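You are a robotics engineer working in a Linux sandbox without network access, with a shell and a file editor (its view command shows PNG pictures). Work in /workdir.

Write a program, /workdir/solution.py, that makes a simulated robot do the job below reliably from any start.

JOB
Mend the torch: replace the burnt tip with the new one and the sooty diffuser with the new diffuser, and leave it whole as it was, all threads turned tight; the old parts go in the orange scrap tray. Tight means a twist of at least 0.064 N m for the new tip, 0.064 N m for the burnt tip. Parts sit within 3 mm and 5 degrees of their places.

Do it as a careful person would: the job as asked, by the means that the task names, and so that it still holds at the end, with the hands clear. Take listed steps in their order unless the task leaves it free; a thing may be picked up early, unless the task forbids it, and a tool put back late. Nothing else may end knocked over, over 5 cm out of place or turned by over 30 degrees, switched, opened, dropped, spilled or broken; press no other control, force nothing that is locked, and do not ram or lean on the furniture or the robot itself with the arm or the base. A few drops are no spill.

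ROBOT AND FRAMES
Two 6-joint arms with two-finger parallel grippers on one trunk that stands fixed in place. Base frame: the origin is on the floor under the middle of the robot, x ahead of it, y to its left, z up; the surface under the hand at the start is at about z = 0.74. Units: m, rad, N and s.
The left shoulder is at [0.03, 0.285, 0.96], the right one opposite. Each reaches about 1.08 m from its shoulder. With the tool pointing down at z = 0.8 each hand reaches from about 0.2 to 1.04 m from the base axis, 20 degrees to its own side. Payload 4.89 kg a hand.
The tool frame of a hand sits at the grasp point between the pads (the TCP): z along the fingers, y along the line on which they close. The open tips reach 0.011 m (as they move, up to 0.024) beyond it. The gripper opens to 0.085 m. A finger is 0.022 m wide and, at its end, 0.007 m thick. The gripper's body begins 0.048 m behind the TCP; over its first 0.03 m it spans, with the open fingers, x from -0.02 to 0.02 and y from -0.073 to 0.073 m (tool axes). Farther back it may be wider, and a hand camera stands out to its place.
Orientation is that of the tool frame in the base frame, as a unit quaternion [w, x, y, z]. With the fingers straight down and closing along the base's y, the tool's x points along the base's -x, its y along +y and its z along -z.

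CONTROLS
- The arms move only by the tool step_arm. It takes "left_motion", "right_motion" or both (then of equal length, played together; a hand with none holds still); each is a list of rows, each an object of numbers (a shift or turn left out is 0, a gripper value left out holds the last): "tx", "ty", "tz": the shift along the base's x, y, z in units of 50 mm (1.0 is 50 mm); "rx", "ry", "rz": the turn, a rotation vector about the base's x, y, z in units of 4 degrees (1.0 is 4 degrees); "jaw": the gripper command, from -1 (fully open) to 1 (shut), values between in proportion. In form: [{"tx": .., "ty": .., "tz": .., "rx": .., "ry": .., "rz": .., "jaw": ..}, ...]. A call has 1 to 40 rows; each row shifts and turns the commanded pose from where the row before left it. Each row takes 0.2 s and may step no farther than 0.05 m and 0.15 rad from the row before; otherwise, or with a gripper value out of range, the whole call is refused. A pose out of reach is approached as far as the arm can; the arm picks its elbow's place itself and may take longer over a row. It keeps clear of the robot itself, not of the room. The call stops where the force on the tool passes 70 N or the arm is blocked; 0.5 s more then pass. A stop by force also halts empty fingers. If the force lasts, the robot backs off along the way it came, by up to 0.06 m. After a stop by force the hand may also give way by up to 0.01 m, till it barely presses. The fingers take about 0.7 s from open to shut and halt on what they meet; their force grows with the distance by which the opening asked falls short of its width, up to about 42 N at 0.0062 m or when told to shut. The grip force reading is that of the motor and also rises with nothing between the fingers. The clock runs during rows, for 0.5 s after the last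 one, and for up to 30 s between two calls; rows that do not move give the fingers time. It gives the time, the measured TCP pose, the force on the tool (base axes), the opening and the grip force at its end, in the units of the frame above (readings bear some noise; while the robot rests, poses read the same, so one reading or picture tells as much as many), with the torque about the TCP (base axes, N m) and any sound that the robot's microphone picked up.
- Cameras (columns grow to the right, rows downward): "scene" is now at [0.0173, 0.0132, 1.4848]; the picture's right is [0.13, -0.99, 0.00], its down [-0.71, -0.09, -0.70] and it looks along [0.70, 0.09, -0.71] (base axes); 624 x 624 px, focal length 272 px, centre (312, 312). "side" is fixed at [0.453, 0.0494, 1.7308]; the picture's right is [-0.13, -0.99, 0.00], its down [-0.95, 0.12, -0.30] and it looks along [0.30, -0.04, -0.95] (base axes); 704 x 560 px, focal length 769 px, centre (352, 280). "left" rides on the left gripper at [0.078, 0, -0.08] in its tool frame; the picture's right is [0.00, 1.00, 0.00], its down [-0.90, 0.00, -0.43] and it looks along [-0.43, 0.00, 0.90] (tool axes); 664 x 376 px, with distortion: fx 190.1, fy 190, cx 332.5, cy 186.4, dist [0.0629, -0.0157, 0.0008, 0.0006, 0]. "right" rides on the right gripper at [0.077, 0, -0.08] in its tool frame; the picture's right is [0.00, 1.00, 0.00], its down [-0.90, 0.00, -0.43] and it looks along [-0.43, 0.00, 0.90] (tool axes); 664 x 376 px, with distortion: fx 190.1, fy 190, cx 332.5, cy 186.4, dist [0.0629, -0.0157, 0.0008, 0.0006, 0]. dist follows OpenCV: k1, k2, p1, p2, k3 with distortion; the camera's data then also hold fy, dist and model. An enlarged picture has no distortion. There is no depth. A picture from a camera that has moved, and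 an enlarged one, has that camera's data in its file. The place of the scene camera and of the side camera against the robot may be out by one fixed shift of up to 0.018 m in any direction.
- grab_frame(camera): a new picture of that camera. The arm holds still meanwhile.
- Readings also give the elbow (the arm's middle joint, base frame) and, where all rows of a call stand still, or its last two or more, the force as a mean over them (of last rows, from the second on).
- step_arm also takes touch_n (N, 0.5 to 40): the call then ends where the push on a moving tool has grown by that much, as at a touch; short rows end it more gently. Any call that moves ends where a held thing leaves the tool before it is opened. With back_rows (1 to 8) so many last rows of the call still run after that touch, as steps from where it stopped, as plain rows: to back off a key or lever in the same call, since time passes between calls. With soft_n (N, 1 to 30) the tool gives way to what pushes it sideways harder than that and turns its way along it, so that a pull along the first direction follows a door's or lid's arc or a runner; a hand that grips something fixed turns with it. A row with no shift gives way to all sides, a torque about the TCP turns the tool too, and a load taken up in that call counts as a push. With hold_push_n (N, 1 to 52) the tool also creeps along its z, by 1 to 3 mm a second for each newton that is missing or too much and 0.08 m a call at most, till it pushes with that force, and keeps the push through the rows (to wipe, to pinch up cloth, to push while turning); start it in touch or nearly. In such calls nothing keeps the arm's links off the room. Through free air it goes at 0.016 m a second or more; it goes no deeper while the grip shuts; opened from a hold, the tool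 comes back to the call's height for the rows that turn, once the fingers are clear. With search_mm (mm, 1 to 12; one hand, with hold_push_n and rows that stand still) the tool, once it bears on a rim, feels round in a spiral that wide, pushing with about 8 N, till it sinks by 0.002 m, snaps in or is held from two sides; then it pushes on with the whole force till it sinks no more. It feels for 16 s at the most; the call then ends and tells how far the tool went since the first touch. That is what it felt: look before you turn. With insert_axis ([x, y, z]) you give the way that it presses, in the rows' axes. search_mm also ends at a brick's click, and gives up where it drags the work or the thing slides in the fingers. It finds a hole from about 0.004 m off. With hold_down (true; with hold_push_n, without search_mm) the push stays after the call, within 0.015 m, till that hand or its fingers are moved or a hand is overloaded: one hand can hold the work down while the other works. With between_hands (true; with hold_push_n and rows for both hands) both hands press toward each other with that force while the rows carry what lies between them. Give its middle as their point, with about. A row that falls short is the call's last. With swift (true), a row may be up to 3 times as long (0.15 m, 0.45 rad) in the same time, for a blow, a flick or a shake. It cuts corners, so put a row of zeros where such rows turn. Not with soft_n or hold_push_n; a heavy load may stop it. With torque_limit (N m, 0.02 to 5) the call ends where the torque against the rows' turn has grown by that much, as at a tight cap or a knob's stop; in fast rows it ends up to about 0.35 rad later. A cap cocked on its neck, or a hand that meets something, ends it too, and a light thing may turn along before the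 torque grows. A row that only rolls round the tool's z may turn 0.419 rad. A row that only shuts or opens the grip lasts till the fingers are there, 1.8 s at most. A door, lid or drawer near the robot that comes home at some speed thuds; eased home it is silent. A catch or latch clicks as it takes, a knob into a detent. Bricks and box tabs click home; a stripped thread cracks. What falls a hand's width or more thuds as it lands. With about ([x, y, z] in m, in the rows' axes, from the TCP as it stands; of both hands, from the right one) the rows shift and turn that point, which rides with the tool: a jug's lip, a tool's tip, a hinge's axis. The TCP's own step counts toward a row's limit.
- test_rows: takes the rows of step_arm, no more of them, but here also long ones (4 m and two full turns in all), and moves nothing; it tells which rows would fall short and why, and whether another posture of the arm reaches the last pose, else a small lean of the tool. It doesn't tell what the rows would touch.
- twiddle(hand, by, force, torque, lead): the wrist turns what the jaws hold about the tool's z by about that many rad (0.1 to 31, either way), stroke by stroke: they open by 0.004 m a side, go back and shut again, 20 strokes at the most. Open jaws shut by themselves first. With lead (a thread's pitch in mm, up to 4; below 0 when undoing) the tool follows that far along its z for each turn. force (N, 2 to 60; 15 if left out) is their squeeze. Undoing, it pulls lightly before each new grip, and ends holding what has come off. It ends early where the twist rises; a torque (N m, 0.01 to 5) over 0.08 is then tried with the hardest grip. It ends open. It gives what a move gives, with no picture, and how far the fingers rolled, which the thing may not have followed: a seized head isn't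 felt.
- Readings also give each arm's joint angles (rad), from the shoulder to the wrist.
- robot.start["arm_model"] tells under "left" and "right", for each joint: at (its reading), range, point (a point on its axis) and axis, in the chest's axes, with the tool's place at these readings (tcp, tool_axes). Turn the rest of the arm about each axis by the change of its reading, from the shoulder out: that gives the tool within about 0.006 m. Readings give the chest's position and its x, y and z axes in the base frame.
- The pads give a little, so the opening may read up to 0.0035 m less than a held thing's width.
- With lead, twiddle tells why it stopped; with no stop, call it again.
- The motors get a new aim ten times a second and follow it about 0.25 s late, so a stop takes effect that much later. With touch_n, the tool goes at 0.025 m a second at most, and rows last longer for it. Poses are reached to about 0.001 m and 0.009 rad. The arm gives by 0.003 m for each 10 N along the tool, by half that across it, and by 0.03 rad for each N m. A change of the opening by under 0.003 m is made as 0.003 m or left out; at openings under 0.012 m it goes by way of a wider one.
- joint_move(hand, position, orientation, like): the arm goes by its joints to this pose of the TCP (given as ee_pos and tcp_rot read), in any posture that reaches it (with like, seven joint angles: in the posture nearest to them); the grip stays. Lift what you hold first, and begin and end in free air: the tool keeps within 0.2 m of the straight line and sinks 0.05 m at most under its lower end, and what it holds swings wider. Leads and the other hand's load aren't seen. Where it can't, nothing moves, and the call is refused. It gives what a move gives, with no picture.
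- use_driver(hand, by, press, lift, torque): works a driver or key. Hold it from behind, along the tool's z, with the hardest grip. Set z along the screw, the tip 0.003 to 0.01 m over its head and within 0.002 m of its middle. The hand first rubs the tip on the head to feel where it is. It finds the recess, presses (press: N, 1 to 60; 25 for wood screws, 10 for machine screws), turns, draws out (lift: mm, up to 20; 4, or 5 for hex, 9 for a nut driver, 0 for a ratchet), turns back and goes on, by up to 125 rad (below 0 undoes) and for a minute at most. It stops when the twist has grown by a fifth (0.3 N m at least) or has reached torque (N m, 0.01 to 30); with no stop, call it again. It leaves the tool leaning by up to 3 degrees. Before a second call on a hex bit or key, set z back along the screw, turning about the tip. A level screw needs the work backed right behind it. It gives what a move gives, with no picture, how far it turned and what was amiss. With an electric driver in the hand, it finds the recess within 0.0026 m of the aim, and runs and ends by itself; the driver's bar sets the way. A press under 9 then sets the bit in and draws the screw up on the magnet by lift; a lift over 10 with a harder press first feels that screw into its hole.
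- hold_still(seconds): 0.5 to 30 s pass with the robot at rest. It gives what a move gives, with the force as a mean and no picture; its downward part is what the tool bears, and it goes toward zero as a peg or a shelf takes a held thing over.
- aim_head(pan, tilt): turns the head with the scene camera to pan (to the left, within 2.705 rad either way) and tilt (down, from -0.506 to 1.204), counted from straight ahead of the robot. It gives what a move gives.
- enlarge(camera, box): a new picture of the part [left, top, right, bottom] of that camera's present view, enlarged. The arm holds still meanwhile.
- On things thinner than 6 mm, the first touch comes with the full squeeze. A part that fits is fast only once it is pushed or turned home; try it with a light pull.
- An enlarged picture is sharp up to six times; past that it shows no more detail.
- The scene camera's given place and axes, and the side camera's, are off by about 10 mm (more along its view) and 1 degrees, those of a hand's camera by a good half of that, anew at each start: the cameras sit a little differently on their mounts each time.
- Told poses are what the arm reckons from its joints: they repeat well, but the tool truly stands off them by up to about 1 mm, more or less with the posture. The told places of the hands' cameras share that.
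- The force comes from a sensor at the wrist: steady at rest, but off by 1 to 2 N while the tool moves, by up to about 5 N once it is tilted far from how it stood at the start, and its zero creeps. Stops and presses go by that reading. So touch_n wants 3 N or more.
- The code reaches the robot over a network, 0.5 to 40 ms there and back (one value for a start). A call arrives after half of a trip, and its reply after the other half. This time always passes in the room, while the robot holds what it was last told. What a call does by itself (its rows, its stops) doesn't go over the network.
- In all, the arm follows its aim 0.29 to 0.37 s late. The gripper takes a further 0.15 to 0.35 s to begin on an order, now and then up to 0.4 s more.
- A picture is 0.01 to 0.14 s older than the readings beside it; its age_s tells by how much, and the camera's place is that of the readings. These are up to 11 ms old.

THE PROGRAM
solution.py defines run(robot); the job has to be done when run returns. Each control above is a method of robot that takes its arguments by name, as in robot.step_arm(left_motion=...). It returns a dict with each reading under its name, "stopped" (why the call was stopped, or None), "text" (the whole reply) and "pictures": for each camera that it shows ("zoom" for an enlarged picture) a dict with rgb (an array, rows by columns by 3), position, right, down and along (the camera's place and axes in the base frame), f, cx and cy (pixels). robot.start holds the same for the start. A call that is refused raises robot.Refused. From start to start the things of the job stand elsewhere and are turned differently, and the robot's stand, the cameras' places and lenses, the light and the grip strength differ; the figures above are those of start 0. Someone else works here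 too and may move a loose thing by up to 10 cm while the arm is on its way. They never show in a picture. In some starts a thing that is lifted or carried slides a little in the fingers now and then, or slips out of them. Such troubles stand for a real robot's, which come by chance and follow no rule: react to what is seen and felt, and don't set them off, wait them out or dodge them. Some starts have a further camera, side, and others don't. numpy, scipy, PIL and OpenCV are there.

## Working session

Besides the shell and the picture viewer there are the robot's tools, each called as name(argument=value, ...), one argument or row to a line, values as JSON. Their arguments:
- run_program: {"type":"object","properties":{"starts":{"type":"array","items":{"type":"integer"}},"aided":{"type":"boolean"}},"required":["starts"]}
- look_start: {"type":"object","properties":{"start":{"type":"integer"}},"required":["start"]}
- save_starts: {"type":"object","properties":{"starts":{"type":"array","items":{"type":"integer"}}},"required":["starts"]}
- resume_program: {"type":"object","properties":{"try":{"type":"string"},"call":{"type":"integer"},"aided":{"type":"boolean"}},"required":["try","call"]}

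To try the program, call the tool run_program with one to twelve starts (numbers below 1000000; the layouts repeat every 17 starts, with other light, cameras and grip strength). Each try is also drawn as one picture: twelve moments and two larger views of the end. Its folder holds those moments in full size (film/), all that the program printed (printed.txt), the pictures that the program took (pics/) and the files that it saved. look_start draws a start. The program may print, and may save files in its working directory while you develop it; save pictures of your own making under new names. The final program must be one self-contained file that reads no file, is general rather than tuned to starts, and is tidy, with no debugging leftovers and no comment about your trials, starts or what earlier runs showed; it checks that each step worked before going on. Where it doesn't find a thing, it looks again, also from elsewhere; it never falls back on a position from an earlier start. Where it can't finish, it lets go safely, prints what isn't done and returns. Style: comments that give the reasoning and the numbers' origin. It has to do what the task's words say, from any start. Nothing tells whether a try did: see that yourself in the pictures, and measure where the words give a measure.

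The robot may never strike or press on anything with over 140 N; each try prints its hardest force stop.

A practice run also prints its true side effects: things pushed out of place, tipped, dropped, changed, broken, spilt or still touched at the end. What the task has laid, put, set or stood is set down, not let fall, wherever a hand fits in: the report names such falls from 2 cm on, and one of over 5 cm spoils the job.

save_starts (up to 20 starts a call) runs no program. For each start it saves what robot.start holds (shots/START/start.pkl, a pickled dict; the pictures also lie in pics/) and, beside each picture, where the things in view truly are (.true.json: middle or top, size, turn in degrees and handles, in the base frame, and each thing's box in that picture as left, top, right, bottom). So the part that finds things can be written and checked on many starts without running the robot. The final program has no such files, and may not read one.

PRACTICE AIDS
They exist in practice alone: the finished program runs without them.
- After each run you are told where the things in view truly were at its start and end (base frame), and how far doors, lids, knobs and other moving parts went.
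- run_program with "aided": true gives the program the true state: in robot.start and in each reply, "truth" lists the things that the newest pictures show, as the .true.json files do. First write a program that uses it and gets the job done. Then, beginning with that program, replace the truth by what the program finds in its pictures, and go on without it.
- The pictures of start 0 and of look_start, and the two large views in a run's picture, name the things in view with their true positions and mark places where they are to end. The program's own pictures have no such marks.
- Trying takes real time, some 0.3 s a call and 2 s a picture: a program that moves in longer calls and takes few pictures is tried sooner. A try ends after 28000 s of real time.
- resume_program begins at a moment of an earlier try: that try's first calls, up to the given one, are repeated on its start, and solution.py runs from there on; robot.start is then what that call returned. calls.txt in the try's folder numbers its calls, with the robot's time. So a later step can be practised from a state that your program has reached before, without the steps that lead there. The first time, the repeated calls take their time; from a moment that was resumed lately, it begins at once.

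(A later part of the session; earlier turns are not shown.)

```bash
cd /workdir/runs && ls 019_start212 && head -5 019_start212/calls.txt | cut -c1-400 && wc -l 019_start212/calls.txt && tail -75 019_start212/calls.txt | cut -c1-220
```

```text
calls.txt
film
film.png
pics
printed.txt
solution.py
1 5.3 s step_arm
2 9.8 s step_arm
3 10.9 s aim_head
4 10.9 s enlarge
5 17.2 s step_arm
260 019_start212/calls.txt
186 567.0 s twiddle
187 612.1 s twiddle
188 613.1 s step_arm
189 614.2 s step_arm
190 615.2 s step_arm
191 616.5 s step_arm
192 617.5 s step_arm
193 618.6 s step_arm
194 619.6 s step_arm
195 620.7 s step_arm
196 621.8 s step_arm
197 622.8 s step_arm
198 623.9 s step_arm
199 624.9 s step_arm
200 626.0 s step_arm
201 627.0 s step_arm
202 628.1 s step_arm
203 629.1 s step_arm
204 630.4 s step_arm
205 632.2 s step_arm
206 638.7 s step_arm
207 640.1 s step_arm
208 640.1 s enlarge
209 644.5 s step_arm
210 644.5 s enlarge
211 648.3 s step_arm
212 648.3 s enlarge
213 652.1 s step_arm
214 652.1 s enlarge
215 653.9 s step_arm
216 655.7 s step_arm
217 655.7 s enlarge
218 660.9 s step_arm
219 662.3 s step_arm
220 664.2 s step_arm
221 665.2 s step_arm
222 669.9 s step_arm
223 671.5 s step_arm
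224 675.8 s step_arm
225 675.8 s enlarge
226 680.1 s step_arm
227 680.1 s enlarge
228 686.0 s step_arm
229 686.0 s enlarge
230 690.1 s step_arm
231 690.1 s enlarge
232 693.1 s step_arm
233 693.1 s enlarge
234 696.5 s step_arm
235 696.5 s enlarge
236 700.4 s step_arm
237 700.4 s enlarge
238 702.2 s step_arm
239 704.0 s step_arm
240 705.3 s step_arm
241 706.5 s step_arm
242 707.8 s step_arm
243 707.8 s enlarge
244 712.9 s step_arm
245 714.1 s step_arm
246 717.0 s step_arm
247 719.9 s step_arm
248 719.9 s enlarge
249 721.3 s step_arm
250 730.0 s step_arm
251 733.4 s step_arm
252 737.4 s step_arm
253 738.6 s step_arm
254 741.1 s step_arm
255 745.3 s step_arm
256 746.8 s step_arm
257 746.8 s enlarge
258 751.1 s step_arm
259 751.1 s enlarge
260 758.2 s step_arm
```

View /workdir/runs/019_start222/film.png

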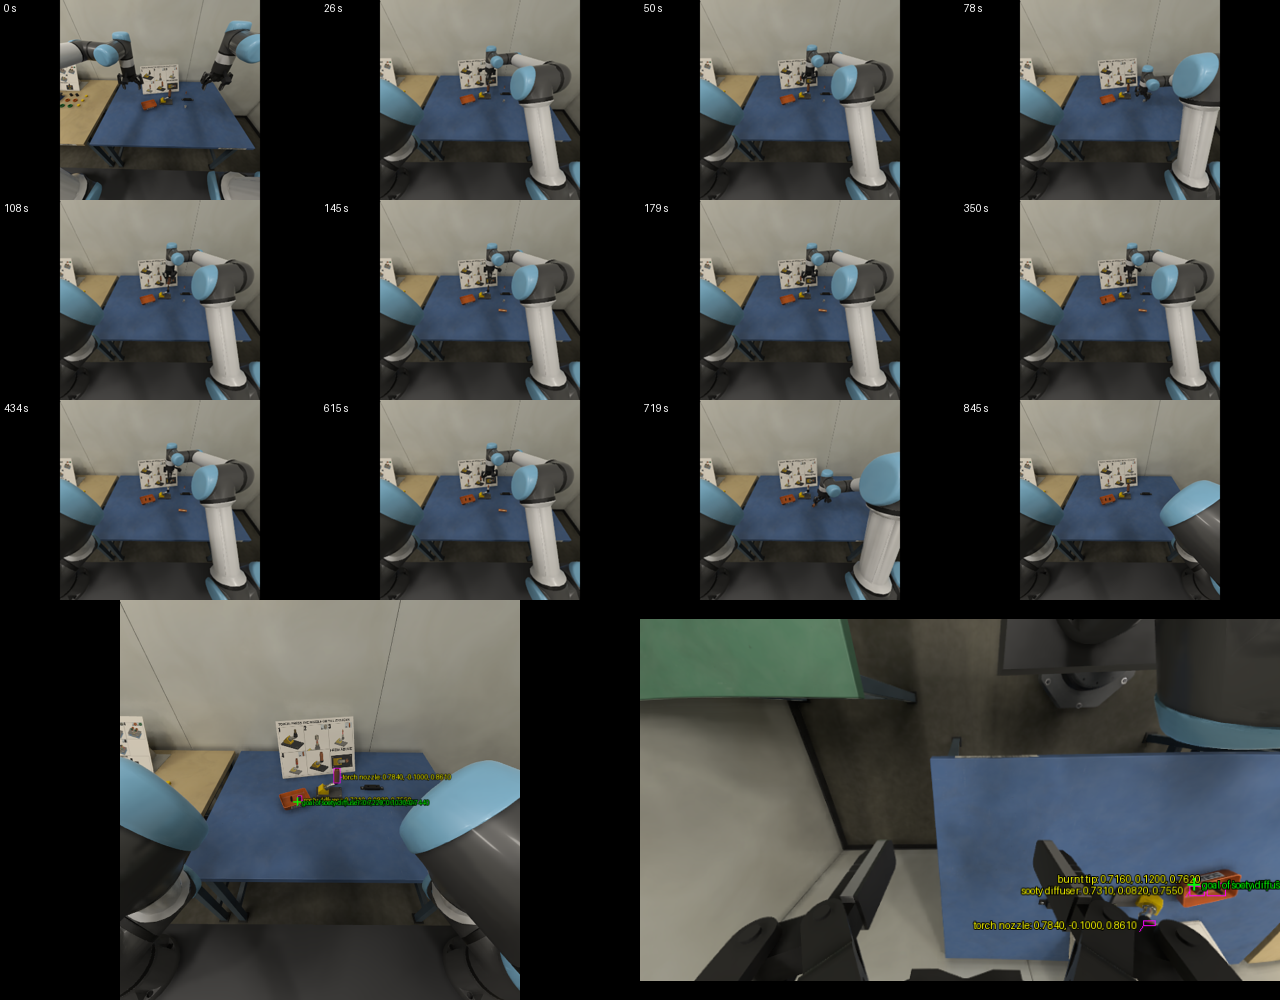

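```bash
cd /workdir/runs && for d in 0{08,09,10,11,12,13,18,19}_*; do s=$(grep -h -i "slipped" $d/printed.txt | tr '\n' ';'); [ -n "$s" ] && echo "$d: $s"; done; ls -d 0* | cut -d_ -f1 | uniq -c; diff <(grep -v "# DEV$" 018_start200/solution.py) 019_start212/solution.py | head -150
```

```text
009_start0: [ 597.7 #219] SETBACK the nozzle slipped out of the fingers;
010_start0: [ 658.4 #244] SETBACK the nozzle slipped out of the fingers;
013_start103: Stopped: the new diffuser slipped out of the fingers.  Not done: slip the new diffuser on; screw the new tip in; press the nozzle on.;[1503.1 #719] SETBACK the new diffuser slipped out of the fingers ;
013_start106: [ 115.0 #54] SETBACK the nozzle slipped out of the fingers ;[ 654.7 #218] SETBACK the nozzle slipped out of the fingers ;
019_start212: Setback: the nozzle slipped out of the fingers.;
019_start215: Setback: the nozzle slipped out of the fingers.;
019_start221: Setback: the nozzle slipped out of the fingers.;
019_start222: Setback: the nozzle slipped out of the fingers.;Setback: the nozzle slipped out of the fingers.;
019_start223: Setback: the nozzle slipped out of the fingers.;
      1 003
      1 004
      1 005
      1 006
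      1 007
      6 008
      3 009
      4 010
      6 011
      4 012
     12 013
     10 014
      1 015
     12 016
     12 017
     12 018
     12 019
555c555
<     def fit(lean, shift, doubt):
---
>     def fit(lean, doubt, shift, sides):
557c557
<         shifts = lattice(np.arange(-int(shift), shift + 0.5), np.arange(-2, 2.1, 0.5), slides) @ start.R.T
---
>         shifts = lattice(np.arange(-int(shift), shift + 0.5), sides, slides) @ start.R.T
561c561,564
<     straight, askew = fit(0, 0.2, 0.3), max((fit(lean, 2, 5) for lean in (-16, -8, 8, 16)), key=Fit.merit)
---
>     # The pads' edges beside a held part can catch a fit, so each side gets its own.
>     sides = np.arange(-2, 2.1, 0.5)
>     straight = max((fit(0, 0.3, 0.2, third) for third in np.split(sides, 3)), key=Fit.merit)
>     askew = max((fit(lean, 5, 2, sides) for lean in (-16, -8, 8, 16)), key=Fit.merit)
```

```bash
cd /workdir; cat dev/src/0_dev.py dev/src/9_dev.py; grep -n "# DEV$" dev/src/*.py
```

```text
import builtins as _b, pickle as _pk, time as _time  # DEV
_LOG = {"t": 0, "truth": {}, "n": 0, "calls": 0, "fits": []}  # DEV
def log(*a):  # DEV
    np.set_printoptions(precision=4, suppress=True, linewidth=200)  # DEV
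    with open("log.txt", "a") as f: _b.print("[%6.1f #%d]" % (_LOG["t"], _LOG["calls"]), *a, file=f)  # DEV
def trace(arm, reply):  # DEV
    _LOG["t"] = reply.get("time", _LOG["t"])  # DEV
    t = reply.get("truth")  # DEV
    if isinstance(t, dict): t = t.get("things", t)  # DEV
    for x in t or []:  # DEV
        if "centre" in x: _LOG["truth"][x["name"]] = x  # DEV
    if arm is None: return  # DEV
    extra = [l for l in reply.get("text", "").split("\n") if l and not l.startswith(("left_", "right_", "time", "chest", "head", "right joints allow", "left joints allow"))]  # DEV
    extra = " | ".join(extra).replace("the force on the tool changed by as much as was asked; the commanded pose now lies on the row's line, as far along as the tool got", "TOUCH")  # DEV
    a = getattr(arm, "aim", arm.pose)  # DEV
    log("   .", arm.side[0], arm.pose.p, "yaw %.0f tilt %.1f" % ((bearing(arm.pose.R[:, 1]) - np.pi / 2) / DEG, np.arctan2(-arm.pose.R[2, 0], -arm.pose.R[2, 2]) / DEG), "err", ((arm.pose.p - a.p) * 1e3).round(1), "%.1f" % (length(turn_between(a.R, arm.pose.R)) / DEG), "w %.1f" % (arm.width * 1e3), "F", arm.force.round(1), "Tz", arm.twist, "q7 %.2f" % reply[arm.side + "_joint angles"][6], extra[:300])  # DEV
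def overlay(view, shape, pose, like=False):  # DEV
    im = np.ascontiguousarray(view.picture["rgb"][:, :, ::-1])  # DEV
    if like: im = cv2.cvtColor(np.uint8(view.likeness(shape) * 255), cv2.COLOR_GRAY2BGR)  # DEV
    im[view.usable == 0] = im[view.usable == 0] // 2 + np.uint8([40, 0, 40])  # DEV
    for s in outline(view, shape, pose)[1]:  # DEV
        x, y = np.int32(s.round())  # DEV
        if 0 <= x < im.shape[1] and 0 <= y < im.shape[0]: im[y, x] = (0, 255, 0)  # DEV
    return im  # DEV
def shown(tag, fit, **k):  # DEV
    _LOG["n"] += 1  # DEV
    t = _LOG["truth"].get({"nozzle": "torch nozzle", "tray": "orange scrap tray"}.get(fit.shape.name, fit.shape.name))  # DEV
    log("FIT", _LOG["n"], tag, fit.shape.name, fit.pose.p, "axis", fit.pose.axis.round(3), "score %.2f sharp %.2f" % (fit.score, fit.sharp), "moved", (fit.values[:3] * 1e3).round(1), (fit.values[3:6] / DEG).round(1), *(["vs truth", ((fit.pose.p - t["centre"]) * 1e3).round(1)] if t else []))  # DEV
    cv2.imwrite("fit%02d_%s.jpg" % (_LOG["n"], tag), np.hstack([overlay(v, fit.shape, fit.pose) for v in fit.views]), [1, 92])  # DEV
    _pk.dump(dict(k, tag=tag, part=fit.shape.name, truth=t, p=fit.pose.p, axis=fit.pose.axis, score=fit.score, sharp=fit.sharp, cam=vars(fit.camera), views=[(dict(v.picture, rgb=cv2.imencode(".png", v.picture["rgb"])[1]), cv2.imencode(".png", v.usable)[1]) for v in fit.views]), open("fit%02d_%s.pkl" % (_LOG["n"], tag), "wb"))  # DEV
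    return fit  # DEV
_run = run  # DEV
class _Count:  # DEV
    def __init__(s, r): s._r = r; s.start = r.start; s.Refused = r.Refused  # DEV
    def __getattr__(s, n):  # DEV
        def f(**k):  # DEV
            _LOG["calls"] += 1  # DEV
            return getattr(s._r, n)(**k)  # DEV
        return f  # DEV
def run(robot):  # DEV
    t0 = _time.process_time()  # DEV
    _run(_Count(robot))  # DEV
    print("sim %.0f s, cpu %.0f s, calls %d" % (_LOG["t"], _time.process_time() - t0, _LOG["calls"]))  # DEV
dev/src/0_dev.py:1:import builtins as _b, pickle as _pk, time as _time  # DEV
dev/src/0_dev.py:2:_LOG = {"t": 0, "truth": {}, "n": 0, "calls": 0, "fits": []}  # DEV
dev/src/0_dev.py:3:def log(*a):  # DEV
dev/src/0_dev.py:4:    np.set_printoptions(precision=4, suppress=True, linewidth=200)  # DEV
dev/src/0_dev.py:5:    with open("log.txt", "a") as f: _b.print("[%6.1f #%d]" % (_LOG["t"], _LOG["calls"]), *a, file=f)  # DEV
dev/src/0_dev.py:6:def trace(arm, reply):  # DEV
dev/src/0_dev.py:7:    _LOG["t"] = reply.get("time", _LOG["t"])  # DEV
dev/src/0_dev.py:8:    t = reply.get("truth")  # DEV
dev/src/0_dev.py:9:    if isinstance(t, dict): t = t.get("things", t)  # DEV
dev/src/0_dev.py:10:    for x in t or []:  # DEV
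dev/src/0_dev.py:11:        if "centre" in x: _LOG["truth"][x["name"]] = x  # DEV
dev/src/0_dev.py:12:    if arm is None: return  # DEV
dev/src/0_dev.py:13:    extra = [l for l in reply.get("text", "").split("\n") if l and not l.startswith(("left_", "right_", "time", "chest", "head", "right joints allow", "left joints allow"))]  # DEV
dev/src/0_dev.py:14:    extra = " | ".join(extra).replace("the force on the tool changed by as much as was asked; the commanded pose now lies on the row's line, as far along as the tool got", "TOUCH")  # DEV
dev/src/0_dev.py:15:    a = getattr(arm, "aim", arm.pose)  # DEV
dev/src/0_dev.py:16:    log("   .", arm.side[0], arm.pose.p, "yaw %.0f tilt %.1f" % ((bearing(arm.pose.R[:, 1]) - np.pi / 2) / DEG, np.arctan2(-arm.pose.R[2, 0], -arm.pose.R[2, 2]) / DEG), "err", ((arm.pose.p - a.p) * 1e3).round(1), "%.1f" % (length(turn_between(a.R, arm.pose.R)) / DEG), "w %.1f" % (arm.width * 1e3), "F", arm.force.round(1), "Tz", arm.twist, "q7 %.2f" % reply[arm.side + "_joint angles"][6], extra[:300])  # DEV
dev/src/0_dev.py:17:def overlay(view, shape, pose, like=False):  # DEV
dev/src/0_dev.py:18:    im = np.ascontiguousarray(view.picture["rgb"][:, :, ::-1])  # DEV
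dev/src/0_dev.py:19:    if like: im = cv2.cvtColor(np.uint8(view.likeness(shape) * 255), cv2.COLOR_GRAY2BGR)  # DEV
dev/src/0_dev.py:20:    im[view.usable == 0] = im[view.usable == 0] // 2 + np.uint8([40, 0, 40])  # DEV
dev/src/0_dev.py:21:    for s in outline(view, shape, pose)[1]:  # DEV
dev/src/0_dev.py:22:        x, y = np.int32(s.round())  # DEV
dev/src/0_dev.py:23:        if 0 <= x < im.shape[1] and 0 <= y < im.shape[0]: im[y, x] = (0, 255, 0)  # DEV
dev/src/0_dev.py:24:    return im  # DEV
dev/src/0_dev.py:25:def shown(tag, fit, **k):  # DEV
dev/src/0_dev.py:26:    _LOG["n"] += 1  # DEV
dev/src/0_dev.py:27:    t = _LOG["truth"].get({"nozzle": "torch nozzle", "tray": "orange scrap tray"}.get(fit.shape.name, fit.shape.name))  # DEV
dev/src/0_dev.py:28:    log("FIT", _LOG["n"], tag, fit.shape.name, fit.pose.p, "axis", fit.pose.axis.round(3), "score %.2f sharp %.2f" % (fit.score, fit.sharp), "moved", (fit.values[:3] * 1e3).round(1), (fit.values[3:6] / DEG).round(1), *(["vs truth", ((fit.pose.p - t["centre"]) * 1e3).round(1)] if t else []))  # DEV
dev/src/0_dev.py:29:    cv2.imwrite("fit%02d_%s.jpg" % (_LOG["n"], tag), np.hstack([overlay(v, fit.shape, fit.pose) for v in fit.views]), [1, 92])  # DEV
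dev/src/0_dev.py:30:    _pk.dump(dict(k, tag=tag, part=fit.shape.name, truth=t, p=fit.pose.p, axis=fit.pose.axis, score=fit.score, sharp=fit.sharp, cam=vars(fit.camera), views=[(dict(v.picture, rgb=cv2.imencode(".png", v.picture["rgb"])[1]), cv2.imencode(".png", v.usable)[1]) for v in fit.views]), open("fit%02d_%s.pkl" % (_LOG["n"], tag), "wb"))  # DEV
dev/src/0_dev.py:31:    return fit  # DEV
dev/src/2_vision.py:29:        self.picture = picture  # DEV
dev/src/2_vision.py:337:    log("   straight %.2f %.2f askew %.2f %.2f" % (straight.score, straight.sharp, askew.score, askew.sharp), (guess.inverse() @ askew.pose).p * 1e3, (guess.inverse() @ askew.pose).axis)  # DEV
dev/src/2_vision.py:353:    log("   resting", np.round([r for r, _ in rated[:5]], 2))  # DEV
dev/src/3_arm.py:52:        self.heard = ""  # DEV
dev/src/3_arm.py:74:        self.force = np.array(reply.get(self.side + "_mean force", reply[self.side + "_force"]))  # DEV
dev/src/3_arm.py:76:        self.heard += str(reply.get("heard", ""))  # DEV
dev/src/3_arm.py:77:        trace(self, reply)  # DEV
dev/src/3_arm.py:250:        trace(None, reply)  # DEV
dev/src/5_job.py:80:        shown("plate", plate)  # DEV
dev/src/5_job.py:88:        log("SURVEY", {s.name: (p.p, round(bearing(p.R[:, 0]) / DEG)) for s, p in self.places.items()})  # DEV
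dev/src/5_job.py:122:        shown("cal", fit)  # DEV
dev/src/5_job.py:135:        shown("cal2", fit); log("table", self.bench.table_z, "mount", arm.camera.mount[:3] * 1e3, arm.camera.mount[3:] / DEG)  # DEV
dev/src/5_job.py:168:                log("TRAY", tray.p, round(bearing(tray.R[:, 0]) / DEG))  # DEV
dev/src/5_job.py:178:        log("FIND", part.name, hint and hint.p)  # DEV
dev/src/5_job.py:199:            shown("ontorch", fit, guess=(home.p, home.R))  # DEV
dev/src/5_job.py:210:            log("sightings", points)  # DEV
dev/src/5_job.py:232:            shown("locate%d" % len(views), fit, point=point, floors=floors)  # DEV
dev/src/5_job.py:286:        log("GRASP", part.name, grasp.p, np.array(arm.angles(grasp)) / DEG, across, opening, (grasp.inverse() @ pose.p) * 1e3)  # DEV
dev/src/5_job.py:294:        shown("hover", fit)  # DEV
dev/src/5_job.py:353:        log("PUT", part.name, rest.p, np.array(arm.angles(rest)) / DEG)  # DEV
dev/src/5_job.py:384:        shown("inhand", fit, guess=(expected.p, expected.R)); seen = arm.pose.inverse() @ fit.pose; log("INHAND", part.name, "exp", arm.in_hand.p * 1e3, arm.in_hand.axis, "seen", seen.p * 1e3, seen.axis, "foot diff", (seen @ part.foot - arm.in_hand @ part.foot) * 1e3)  # DEV
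dev/src/5_job.py:423:        log("AIM", (arm.pose @ arm.in_hand @ part.foot - mouth) * 1e3)  # DEV
dev/src/5_job.py:425:        log("INSERT", part.name, "raised", self.raised() * 1e3, (arm.pose @ arm.in_hand @ part.foot - mouth)[:2] * 1e3)  # DEV
dev/src/5_job.py:429:                log("SEARCHED", part.name, "raised", self.raised() * 1e3, (arm.pose @ arm.in_hand @ part.foot - mouth)[:2] * 1e3)  # DEV
dev/src/5_job.py:436:        log("HOME?", part.name, (pose.p - seated(self.places[TORCH], part).p) * 1e3, pose.axis)  # DEV
dev/src/5_job.py:468:        log("PROOF", zero, np.round(twists, 2), arm.heard)  # DEV
dev/src/5_job.py:537:        log("PRESSED", self.raised() * 1e3, self.arm.heard)  # DEV
dev/src/5_job.py:561:                log("SETBACK", error, "" if isinstance(error, Setback) else __import__("traceback").format_exc())  # DEV
dev/src/5_job.py:597:        log("STEP", purpose)  # DEV
dev/src/9_dev.py:1:_run = run  # DEV
dev/src/9_dev.py:2:class _Count:  # DEV
dev/src/9_dev.py:3:    def __init__(s, r): s._r = r; s.start = r.start; s.Refused = r.Refused  # DEV
dev/src/9_dev.py:4:    def __getattr__(s, n):  # DEV
dev/src/9_dev.py:5:        def f(**k):  # DEV
dev/src/9_dev.py:6:            _LOG["calls"] += 1  # DEV
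dev/src/9_dev.py:7:            return getattr(s._r, n)(**k)  # DEV
dev/src/9_dev.py:8:        return f  # DEV
dev/src/9_dev.py:9:def run(robot):  # DEV
dev/src/9_dev.py:10:    t0 = _time.process_time()  # DEV
dev/src/9_dev.py:11:    _run(_Count(robot))  # DEV
dev/src/9_dev.py:12:    print("sim %.0f s, cpu %.0f s, calls %d" % (_LOG["t"], _time.process_time() - t0, _LOG["calls"]))  # DEV
```

```bash
cd /workdir/runs; for d in 009_start0 010_start0 013_start106; do echo == $d; grep -B9 -A2 "SETBACK the nozzle slipped" $d/log.txt | cut -c1-330; done
```

```text
== 009_start0
[ 586.6 #212]    . r [ 0.6053 -0.0664  0.8691] yaw 21 tilt -0.1 err [ 0.5 -0.4 -0.7] 0.2 w 47.1 F [ 0.3  0.4 -0.4] Tz 0.01 q7 0.00 
[ 587.8 #213]    . r [ 0.6054 -0.0665  0.8691] yaw 21 tilt -0.1 err [ 0.9 -0.7 -1. ] 0.2 w 47.1 F [ 0.3  0.3 -0.4] Tz 0.0 q7 0.00 
[ 589.0 #214]    . r [ 0.6043 -0.065   0.8701] yaw 21 tilt -0.1 err [ 0.1  0.5 -0.3] 0.2 w 47.1 F [ 0.4  0.4 -0.4] Tz 0.0 q7 0.00 
[ 589.0 #215] FIT 26 hover nozzle [ 0.6051 -0.0661  0.7754] axis [0. 0. 1.] score 0.82 sharp 0.98 moved [ 0.1  0.1 -0.3] [0. 0. 0.] vs truth [-0.9  0.9 -0.6]
[ 594.1 #216]    . r [ 0.6042 -0.0652  0.787 ] yaw 21 tilt -0.1 err [0.  0.3 0.6] 0.2 w 47.1 F [-0.6  0.3 -0.2] Tz 0.02 q7 0.00 
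[ 595.6 #217]    . r [ 0.6043 -0.0653  0.7871] yaw 21 tilt -0.1 err [0.1 0.2 0.7] 0.4 w 26.4 F [0.1 0.2 0. ] Tz 0.03 q7 -0.01 
[ 595.6 #218] FIT 27 inhand nozzle [ 0.6044 -0.064   0.7754] axis [0.    0.006 1.   ] score 0.63 sharp 0.99 moved [-0.2  1.2 -0.3] [-0.3  0.   0. ] vs truth [-0.6  1.  -0.6]
[ 595.6 #218] INHAND nozzle exp [-0.3569 -0.     11.397 ] [ 0.0016  0.0023 -1.    ] seen [-0.6085  1.1838 11.7432] [-0.0007  0.0076 -1.    ] foot diff [-0.1684  0.9952  0.3454]
[ 597.7 #219]    . r [ 0.6042 -0.0656  0.8655] yaw 21 tilt 0.0 err [ 0.  -0.1 -4.9] 0.4 w 0.0 F [ 0.2  0.3 -0.9] Tz 0.02 q7 -0.01 stopped in row 8 (right hand): the held thing left the tool; the commanded pose is now the measured one
[ 597.7 #219] SETBACK the nozzle slipped out of the fingers
[ 598.9 #220]    . r [ 0.6042 -0.0656  0.8657] yaw 21 tilt 0.0 err [0.  0.  0.2] 0.0 w 9.9 F [ 0.1  0.5 -0.8] Tz 0.02 q7 -0.01 
[ 601.9 #221]    . r [ 0.604  -0.0658  0.9601] yaw 21 tilt 0.0 err [-0.2 -0.2  0.4] 0.1 w 9.9 F [-0.2  0.5 -0.9] Tz 0.02 q7 -0.01 
== 010_start0
[ 643.2 #236]    . r [ 0.604  -0.0667  0.8697] yaw 22 tilt -0.2 err [-0.8  0.   0.2] 0.6 w 47.1 F [-0.   0.4 -0.4] Tz 0.03 q7 -0.01 
[ 644.4 #237]    . r [ 0.6051 -0.0668  0.8696] yaw 22 tilt -0.2 err [-0.3 -0.1  0.2] 0.6 w 47.1 F [-0.1  0.4 -0.2] Tz 0.02 q7 -0.01 
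[ 645.6 #238]    . r [ 0.6051 -0.0668  0.8697] yaw 22 tilt -0.2 err [-0.1 -0.1  0.4] 0.6 w 47.1 F [-0.1  0.4 -0.2] Tz 0.02 q7 -0.01 
[ 646.8 #239]    . r [ 0.605  -0.0668  0.8689] yaw 22 tilt -0.2 err [ 0.  -0.2 -0.2] 0.6 w 47.1 F [ 0.1  0.5 -0.3] Tz 0.03 q7 -0.01 
[ 646.8 #240] FIT 26 hover nozzle [ 0.605  -0.0667  0.7753] axis [0. 0. 1.] score 0.81 sharp 0.93 moved [ 0.2  0.  -0.4] [0. 0. 0.] vs truth [-1.   0.3 -0.7]
[ 651.9 #241]    . r [ 0.6051 -0.067   0.7855] yaw 22 tilt -0.2 err [ 0.1 -0.4  0.4] 0.6 w 47.1 F [0.1 0.5 0.2] Tz 0.03 q7 -0.01 
[ 654.0 #242]    . r [ 0.6052 -0.0671  0.7856] yaw 22 tilt -0.2 err [ 0.2 -0.5  0.5] 0.6 w 26.7 F [ 0.3  0.2 -0.1] Tz 0.04 q7 -0.01 
[ 656.8 #243]    . r [ 0.6046 -0.0668  0.8699] yaw 22 tilt -0.2 err [-0.4 -0.2  0.8] 0.6 w 26.7 F [ 0.1  0.7 -2. ] Tz 0.03 q7 -0.01 
[ 658.4 #244]    . r [ 0.6753 -0.0395  0.9302] yaw 22 tilt -0.2 err [-107.5  -40.2  -22.4] 0.7 w 0.0 F [-0.3  0.9 -0.5] Tz 0.03 q7 -0.01 heard: thud | stopped in row 6 (right hand): the held thing left the tool; the commanded pose is now the measured one
[ 658.4 #244] SETBACK the nozzle slipped out of the fingers
[ 659.7 #245]    . r [ 0.6756 -0.0394  0.9297] yaw 22 tilt -0.2 err [ 0.3  0.1 -0.5] 0.0 w 9.9 F [ 0.1  0.4 -0.6] Tz 0.02 q7 -0.01 
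[ 661.5 #246]    . r [ 0.6759 -0.0392  0.9598] yaw 22 tilt -0.2 err [0.6 0.3 0.1] 0.2 w 9.9 F [ 0.1  0.2 -0.9] Tz 0.02 q7 -0.01 
== 013_start106
[  96.1 #46] FIT 7 ontorch nozzle [ 0.6854 -0.0498  0.8607] axis [ 0.001 -0.     1.   ] score 0.70 sharp 0.85 moved [ 0.1 -0.1 -6. ] [ 0.1 -0.   0. ]
[  98.1 #47]    . r [ 0.6858 -0.0501  0.9347] yaw 20 tilt -0.1 err [ 0.5 -0.3 -0.4] 0.6 w 85.3 F [-0.3 -0.4  0.3] Tz 0.02 q7 0.01 
[ 100.1 #48]    . r [ 0.6858 -0.0501  0.9348] yaw 20 tilt -0.1 err [ 0.5 -0.3 -0.3] 0.6 w 41.2 F [-0.4 -0.4  0.6] Tz 0.01 q7 0.01 
[ 103.3 #49]    . r [ 0.6857 -0.0499  0.8712] yaw 20 tilt -0.1 err [ 0.4 -0.1  0.1] 0.6 w 41.2 F [-0.1 -0.6  0.7] Tz 0.01 q7 0.01 
[ 104.8 #50]    . r [ 0.6856 -0.0496  0.8712] yaw 20 tilt -0.1 err [0.3 0.2 0.1] 0.6 w 26.7 F [-0.2  0.5  0.8] Tz -0.03 q7 0.01 
[ 110.8 #51]    . r [ 0.6865 -0.0505  0.952 ] yaw 20 tilt -0.1 err [ 1.2 -0.7  0.9] 0.6 w 26.7 F [-0.2 -0.6 -1.7] Tz -0.01 q7 0.01 heard: pop
[ 113.2 #52]    . r [ 0.5078 -0.1153  0.9608] yaw 20 tilt -0.1 err [ 1.  -0.5  1.1] 0.6 w 26.7 F [ 0.1 -0.5 -1. ] Tz -0.01 q7 0.00 
[ 113.2 #53] PUT nozzle [ 0.5071 -0.1147  0.7862] [19.9986 -0.0545]
[ 115.0 #54]    . r [ 0.5083 -0.1152  0.8238] yaw 20 tilt -0.1 err [ 1.2 -0.5  1.6] 0.5 w 0.0 F [-0.1 -0.8  0.3] Tz 0.0 q7 0.00 stopped in row 7 (right hand): the held thing left the tool; the commanded pose is now the measured one
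[ 115.0 #54] SETBACK the nozzle slipped out of the fingers 
[ 116.2 #55]    . r [ 0.5081 -0.1152  0.8238] yaw 20 tilt -0.1 err [-0.2  0.   0. ] 0.1 w 9.9 F [-0.2 -0.6  0.6] Tz 0.01 q7 0.00 
[ 122.5 #56]    . r [ 0.5079 -0.1152  0.9611] yaw 20 tilt -0.1 err [-0.4  0.   1.4] 0.1 w 9.9 F [ 0.2  0.2 -0.2] Tz -0.01 q7 0.00 
--
[ 637.1 #210]    . r [ 0.4108 -0.1484  0.8456] yaw 38 tilt -0.3 err [-0.1 -1.   0.9] 0.3 w 48.0 F [-0.3  0.1 -0.1] Tz -0.01 q7 -0.30 
[ 645.0 #211]    . r [ 0.4785 -0.1019  0.8105] yaw -181 tilt 30.1 err [ 0.3 -0.5  1. ] 0.2 w 48.0 F [-0.8 -0.3  2.1] Tz -0.03 q7 -2.85 
[ 646.3 #212]    . r [ 0.4782 -0.1019  0.8094] yaw -181 tilt 30.1 err [ 0.3 -0.9  0.6] 0.2 w 48.0 F [-1.4 -0.7  2. ] Tz -0.06 q7 -2.85 
[ 647.5 #213]    . r [ 0.4782 -0.1019  0.8095] yaw -181 tilt 30.1 err [ 0.3 -1.3  0.6] 0.2 w 48.0 F [-1.4 -0.8  1.8] Tz -0.07 q7 -2.85 
[ 648.7 #214]    . r [ 0.4782 -0.1011  0.8094] yaw -181 tilt 30.1 err [ 0.4 -0.9  0.5] 0.2 w 48.0 F [-1.4 -0.9  2.2] Tz -0.08 q7 -2.85 
[ 648.7 #215] FIT 25 hover nozzle [ 0.4731 -0.1013  0.7533] axis [ 1.    -0.017 -0.011] score 0.90 sharp 0.89 moved [ 0.2 -0.  -0.9] [0. 0. 0.]
[ 651.4 #216]    . r [ 0.4781 -0.1008  0.7702] yaw -181 tilt 30.2 err [ 0.3 -0.6  1.2] 0.2 w 48.0 F [-0.8 -0.6  1.3] Tz -0.06 q7 -2.85 
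[ 653.0 #217]    . r [ 0.4781 -0.1007  0.7702] yaw -181 tilt 30.1 err [ 0.3 -0.5  1.2] 0.2 w 26.5 F [-0.8 -0.5  1.3] Tz -0.07 q7 -2.85 
[ 654.7 #218]    . r [ 0.4777 -0.1009  0.8094] yaw -181 tilt 30.1 err [-0.1 -0.7  0.5] 0.2 w 0.0 F [-1.6 -0.4  1.3] Tz -0.06 q7 -2.85 stopped in row 7 (right hand): the held thing left the tool; the commanded pose is now the measured one
[ 654.7 #218] SETBACK the nozzle slipped out of the fingers 
[ 656.2 #219]    . r [ 0.4777 -0.1009  0.8094] yaw -181 tilt 30.1 err [0. 0. 0.] 0.0 w 9.9 F [-1.6 -0.4  1. ] Tz -0.05 q7 -2.85 
[ 663.0 #220]    . r [ 0.4774 -0.1009  0.9579] yaw -181 tilt 30.1 err [-0.3  0.  -1.8] 0.0 w 9.9 F [-0.9 -1.   1.5] Tz -0.11 q7 -2.85 
```

```bash
cd /workdir/runs && for s in 212 215 221 222 223; do echo == $s; ls 019_start$s/pics | grep png | tr '\n' ' ' ; echo; done; cat ../dev/mont.py
```

```text
== 212
000_left.png 000_right.png 000_scene.png 000_side.png 006_zoom.png 009_zoom.png 011_zoom.png 014_zoom.png 018_zoom.png 021_zoom.png 023_zoom.png 025_zoom.png 035_zoom.png 037_zoom.png 040_zoom.png 042_zoom.png 045_zoom.png 047_zoom.png 050_zoom.png 052_zoom.png 055_zoom.png 066_zoom.png 078_zoom.png 080_zoom.png 094_zoom.png 104_zoom.png 106_zoom.png 109_zoom.png 111_zoom.png 113_zoom.png 121_zoom.png 131_zoom.png 133_zoom.png 135_zoom.png 137_zoom.png 140_zoom.png 146_zoom.png 151_zoom.png 160_zoom.png 162_zoom.png 165_zoom.png 167_zoom.png 171_zoom.png 177_zoom.png 179_zoom.png 181_zoom.png 183_zoom.png 187_zoom.png 193_zoom.png 203_zoom.png 205_zoom.png 209_zoom.png 214_zoom.png 242_zoom.png 245_zoom.png 247_zoom.png 249_zoom.png 252_zoom.png 260_zoom.png 263_zoom.png 265_zoom.png 267_zoom.png 269_zoom.png 271_zoom.png 273_zoom.png 279_zoom.png 285_zoom.png 294_zoom.png 296_zoom.png 
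== 215
000_left.png 000_right.png 000_scene.png 000_side.png 006_zoom.png 009_zoom.png 011_zoom.png 014_zoom.png 018_zoom.png 021_zoom.png 023_zoom.png 025_zoom.png 034_zoom.png 037_zoom.png 039_zoom.png 042_zoom.png 044_zoom.png 047_zoom.png 049_zoom.png 052_zoom.png 054_zoom.png 064_zoom.png 076_zoom.png 078_zoom.png 090_zoom.png 100_zoom.png 102_zoom.png 105_zoom.png 107_zoom.png 109_zoom.png 119_zoom.png 129_zoom.png 131_zoom.png 133_zoom.png 136_zoom.png 138_zoom.png 142_zoom.png 147_zoom.png 157_zoom.png 160_zoom.png 162_zoom.png 164_zoom.png 170_zoom.png 176_zoom.png 204_zoom.png 206_zoom.png 208_zoom.png 210_zoom.png 213_zoom.png 223_zoom.png 225_zoom.png 227_zoom.png 229_zoom.png 231_zoom.png 233_zoom.png 235_zoom.png 240_zoom.png 245_zoom.png 255_zoom.png 257_zoom.png 
== 221
000_left.png 000_right.png 000_scene.png 000_side.png 006_zoom.png 009_zoom.png 011_zoom.png 014_zoom.png 018_zoom.png 021_zoom.png 023_zoom.png 025_zoom.png 035_zoom.png 037_zoom.png 040_zoom.png 042_zoom.png 045_zoom.png 047_zoom.png 050_zoom.png 052_zoom.png 055_zoom.png 065_zoom.png 073_zoom.png 076_zoom.png 078_zoom.png 081_zoom.png 083_zoom.png 086_zoom.png 088_zoom.png 091_zoom.png 093_zoom.png 095_zoom.png 098_zoom.png 100_zoom.png 102_zoom.png 115_zoom.png 125_zoom.png 127_zoom.png 129_zoom.png 132_zoom.png 134_zoom.png 144_zoom.png 153_zoom.png 156_zoom.png 158_zoom.png 160_zoom.png 162_zoom.png 165_zoom.png 171_zoom.png 180_zoom.png 182_zoom.png 184_zoom.png 186_zoom.png 189_zoom.png 195_zoom.png 222_zoom.png 225_zoom.png 227_zoom.png 229_zoom.png 233_zoom.png 238_zoom.png 250_zoom.png 252_zoom.png 
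== 222
000_left.png 000_right.png 000_scene.png 000_side.png 006_zoom.png 009_zoom.png 011_zoom.png 014_zoom.png 018_zoom.png 021_zoom.png 023_zoom.png 025_zoom.png 034_zoom.png 037_zoom.png 039_zoom.png 042_zoom.png 044_zoom.png 047_zoom.png 049_zoom.png 052_zoom.png 054_zoom.png 065_zoom.png 073_zoom.png 075_zoom.png 078_zoom.png 080_zoom.png 083_zoom.png 085_zoom.png 088_zoom.png 090_zoom.png 092_zoom.png 095_zoom.png 097_zoom.png 099_zoom.png 102_zoom.png 113_zoom.png 123_zoom.png 125_zoom.png 127_zoom.png 130_zoom.png 132_zoom.png 141_zoom.png 150_zoom.png 153_zoom.png 155_zoom.png 157_zoom.png 159_zoom.png 162_zoom.png 168_zoom.png 179_zoom.png 181_zoom.png 183_zoom.png 185_zoom.png 191_zoom.png 197_zoom.png 224_zoom.png 227_zoom.png 229_zoom.png 231_zoom.png 234_zoom.png 239_zoom.png 249_zoom.png 251_zoom.png 254_zoom.png 264_zoom.png 266_zoom.png 268_zoom.png 270_zoom.png 272_zoom.png 274_zoom.png 277_zoom.png 280_zoom.png 285_zoom.png 291_zoom.png 300_zoom.png 302_zoom.png 307_zoom.png 313_zoom.png 322_zoom.png 324_zoom.png 
== 223
000_left.png 000_right.png 000_scene.png 000_side.png 006_zoom.png 009_zoom.png 011_zoom.png 014_zoom.png 018_zoom.png 021_zoom.png 023_zoom.png 025_zoom.png 034_zoom.png 037_zoom.png 039_zoom.png 042_zoom.png 044_zoom.png 047_zoom.png 049_zoom.png 052_zoom.png 054_zoom.png 069_zoom.png 071_zoom.png 074_zoom.png 076_zoom.png 079_zoom.png 081_zoom.png 084_zoom.png 086_zoom.png 088_zoom.png 091_zoom.png 093_zoom.png 095_zoom.png 098_zoom.png 109_zoom.png 119_zoom.png 121_zoom.png 123_zoom.png 126_zoom.png 128_zoom.png 135_zoom.png 145_zoom.png 147_zoom.png 150_zoom.png 152_zoom.png 154_zoom.png 160_zoom.png 166_zoom.png 176_zoom.png 178_zoom.png 182_zoom.png 187_zoom.png 196_zoom.png 198_zoom.png 200_zoom.png 203_zoom.png 207_zoom.png 212_zoom.png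 239_zoom.png 242_zoom.png 244_zoom.png 246_zoom.png 252_zoom.png 258_zoom.png 267_zoom.png 269_zoom.png 272_zoom.png 278_zoom.png 290_zoom.png 293_zoom.png 
import sys, cv2, numpy as np, os
# usage: mont.py out cols width files...
out=sys.argv[1]; cols=int(sys.argv[2]); W=int(sys.argv[3]); fs=sys.argv[4:]
ims=[]
for f in fs:
    im=cv2.imread(f); h=int(im.shape[0]*W/im.shape[1]); im=cv2.resize(im,(W,h),interpolation=cv2.INTER_AREA if W<im.shape[1] else cv2.INTER_CUBIC)
    cv2.putText(im,os.path.basename(f)[:-4],(3,12),0,0.45,(0,255,255),1); ims.append(im)
rows=[]
for i in range(0,len(ims),cols):
    r=ims[i:i+cols]; H=max(x.shape[0] for x in r)
    r=[np.pad(x,((0,H-x.shape[0]),(0,0),(0,0))) for x in r]+[np.zeros((H,W,3),np.uint8)]*(cols-len(r))
    rows.append(np.hstack(r))
cv2.imwrite(out,np.vstack(rows))
```

```bash
cd /workdir/runs && python3 ../dev/mont.py /tmp/m.png 3 420 019_start212/pics/296_zoom.png 019_start215/pics/257_zoom.png 019_start221/pics/252_zoom.png 019_start222/pics/324_zoom.png 019_start223/pics/293_zoom.png 019_start222/pics/227_zoom.png 019_start222/pics/155_zoom.png 019_start222/pics/080_zoom.png 019_start223/pics/178_zoom.png
```

```text
(no output)
```

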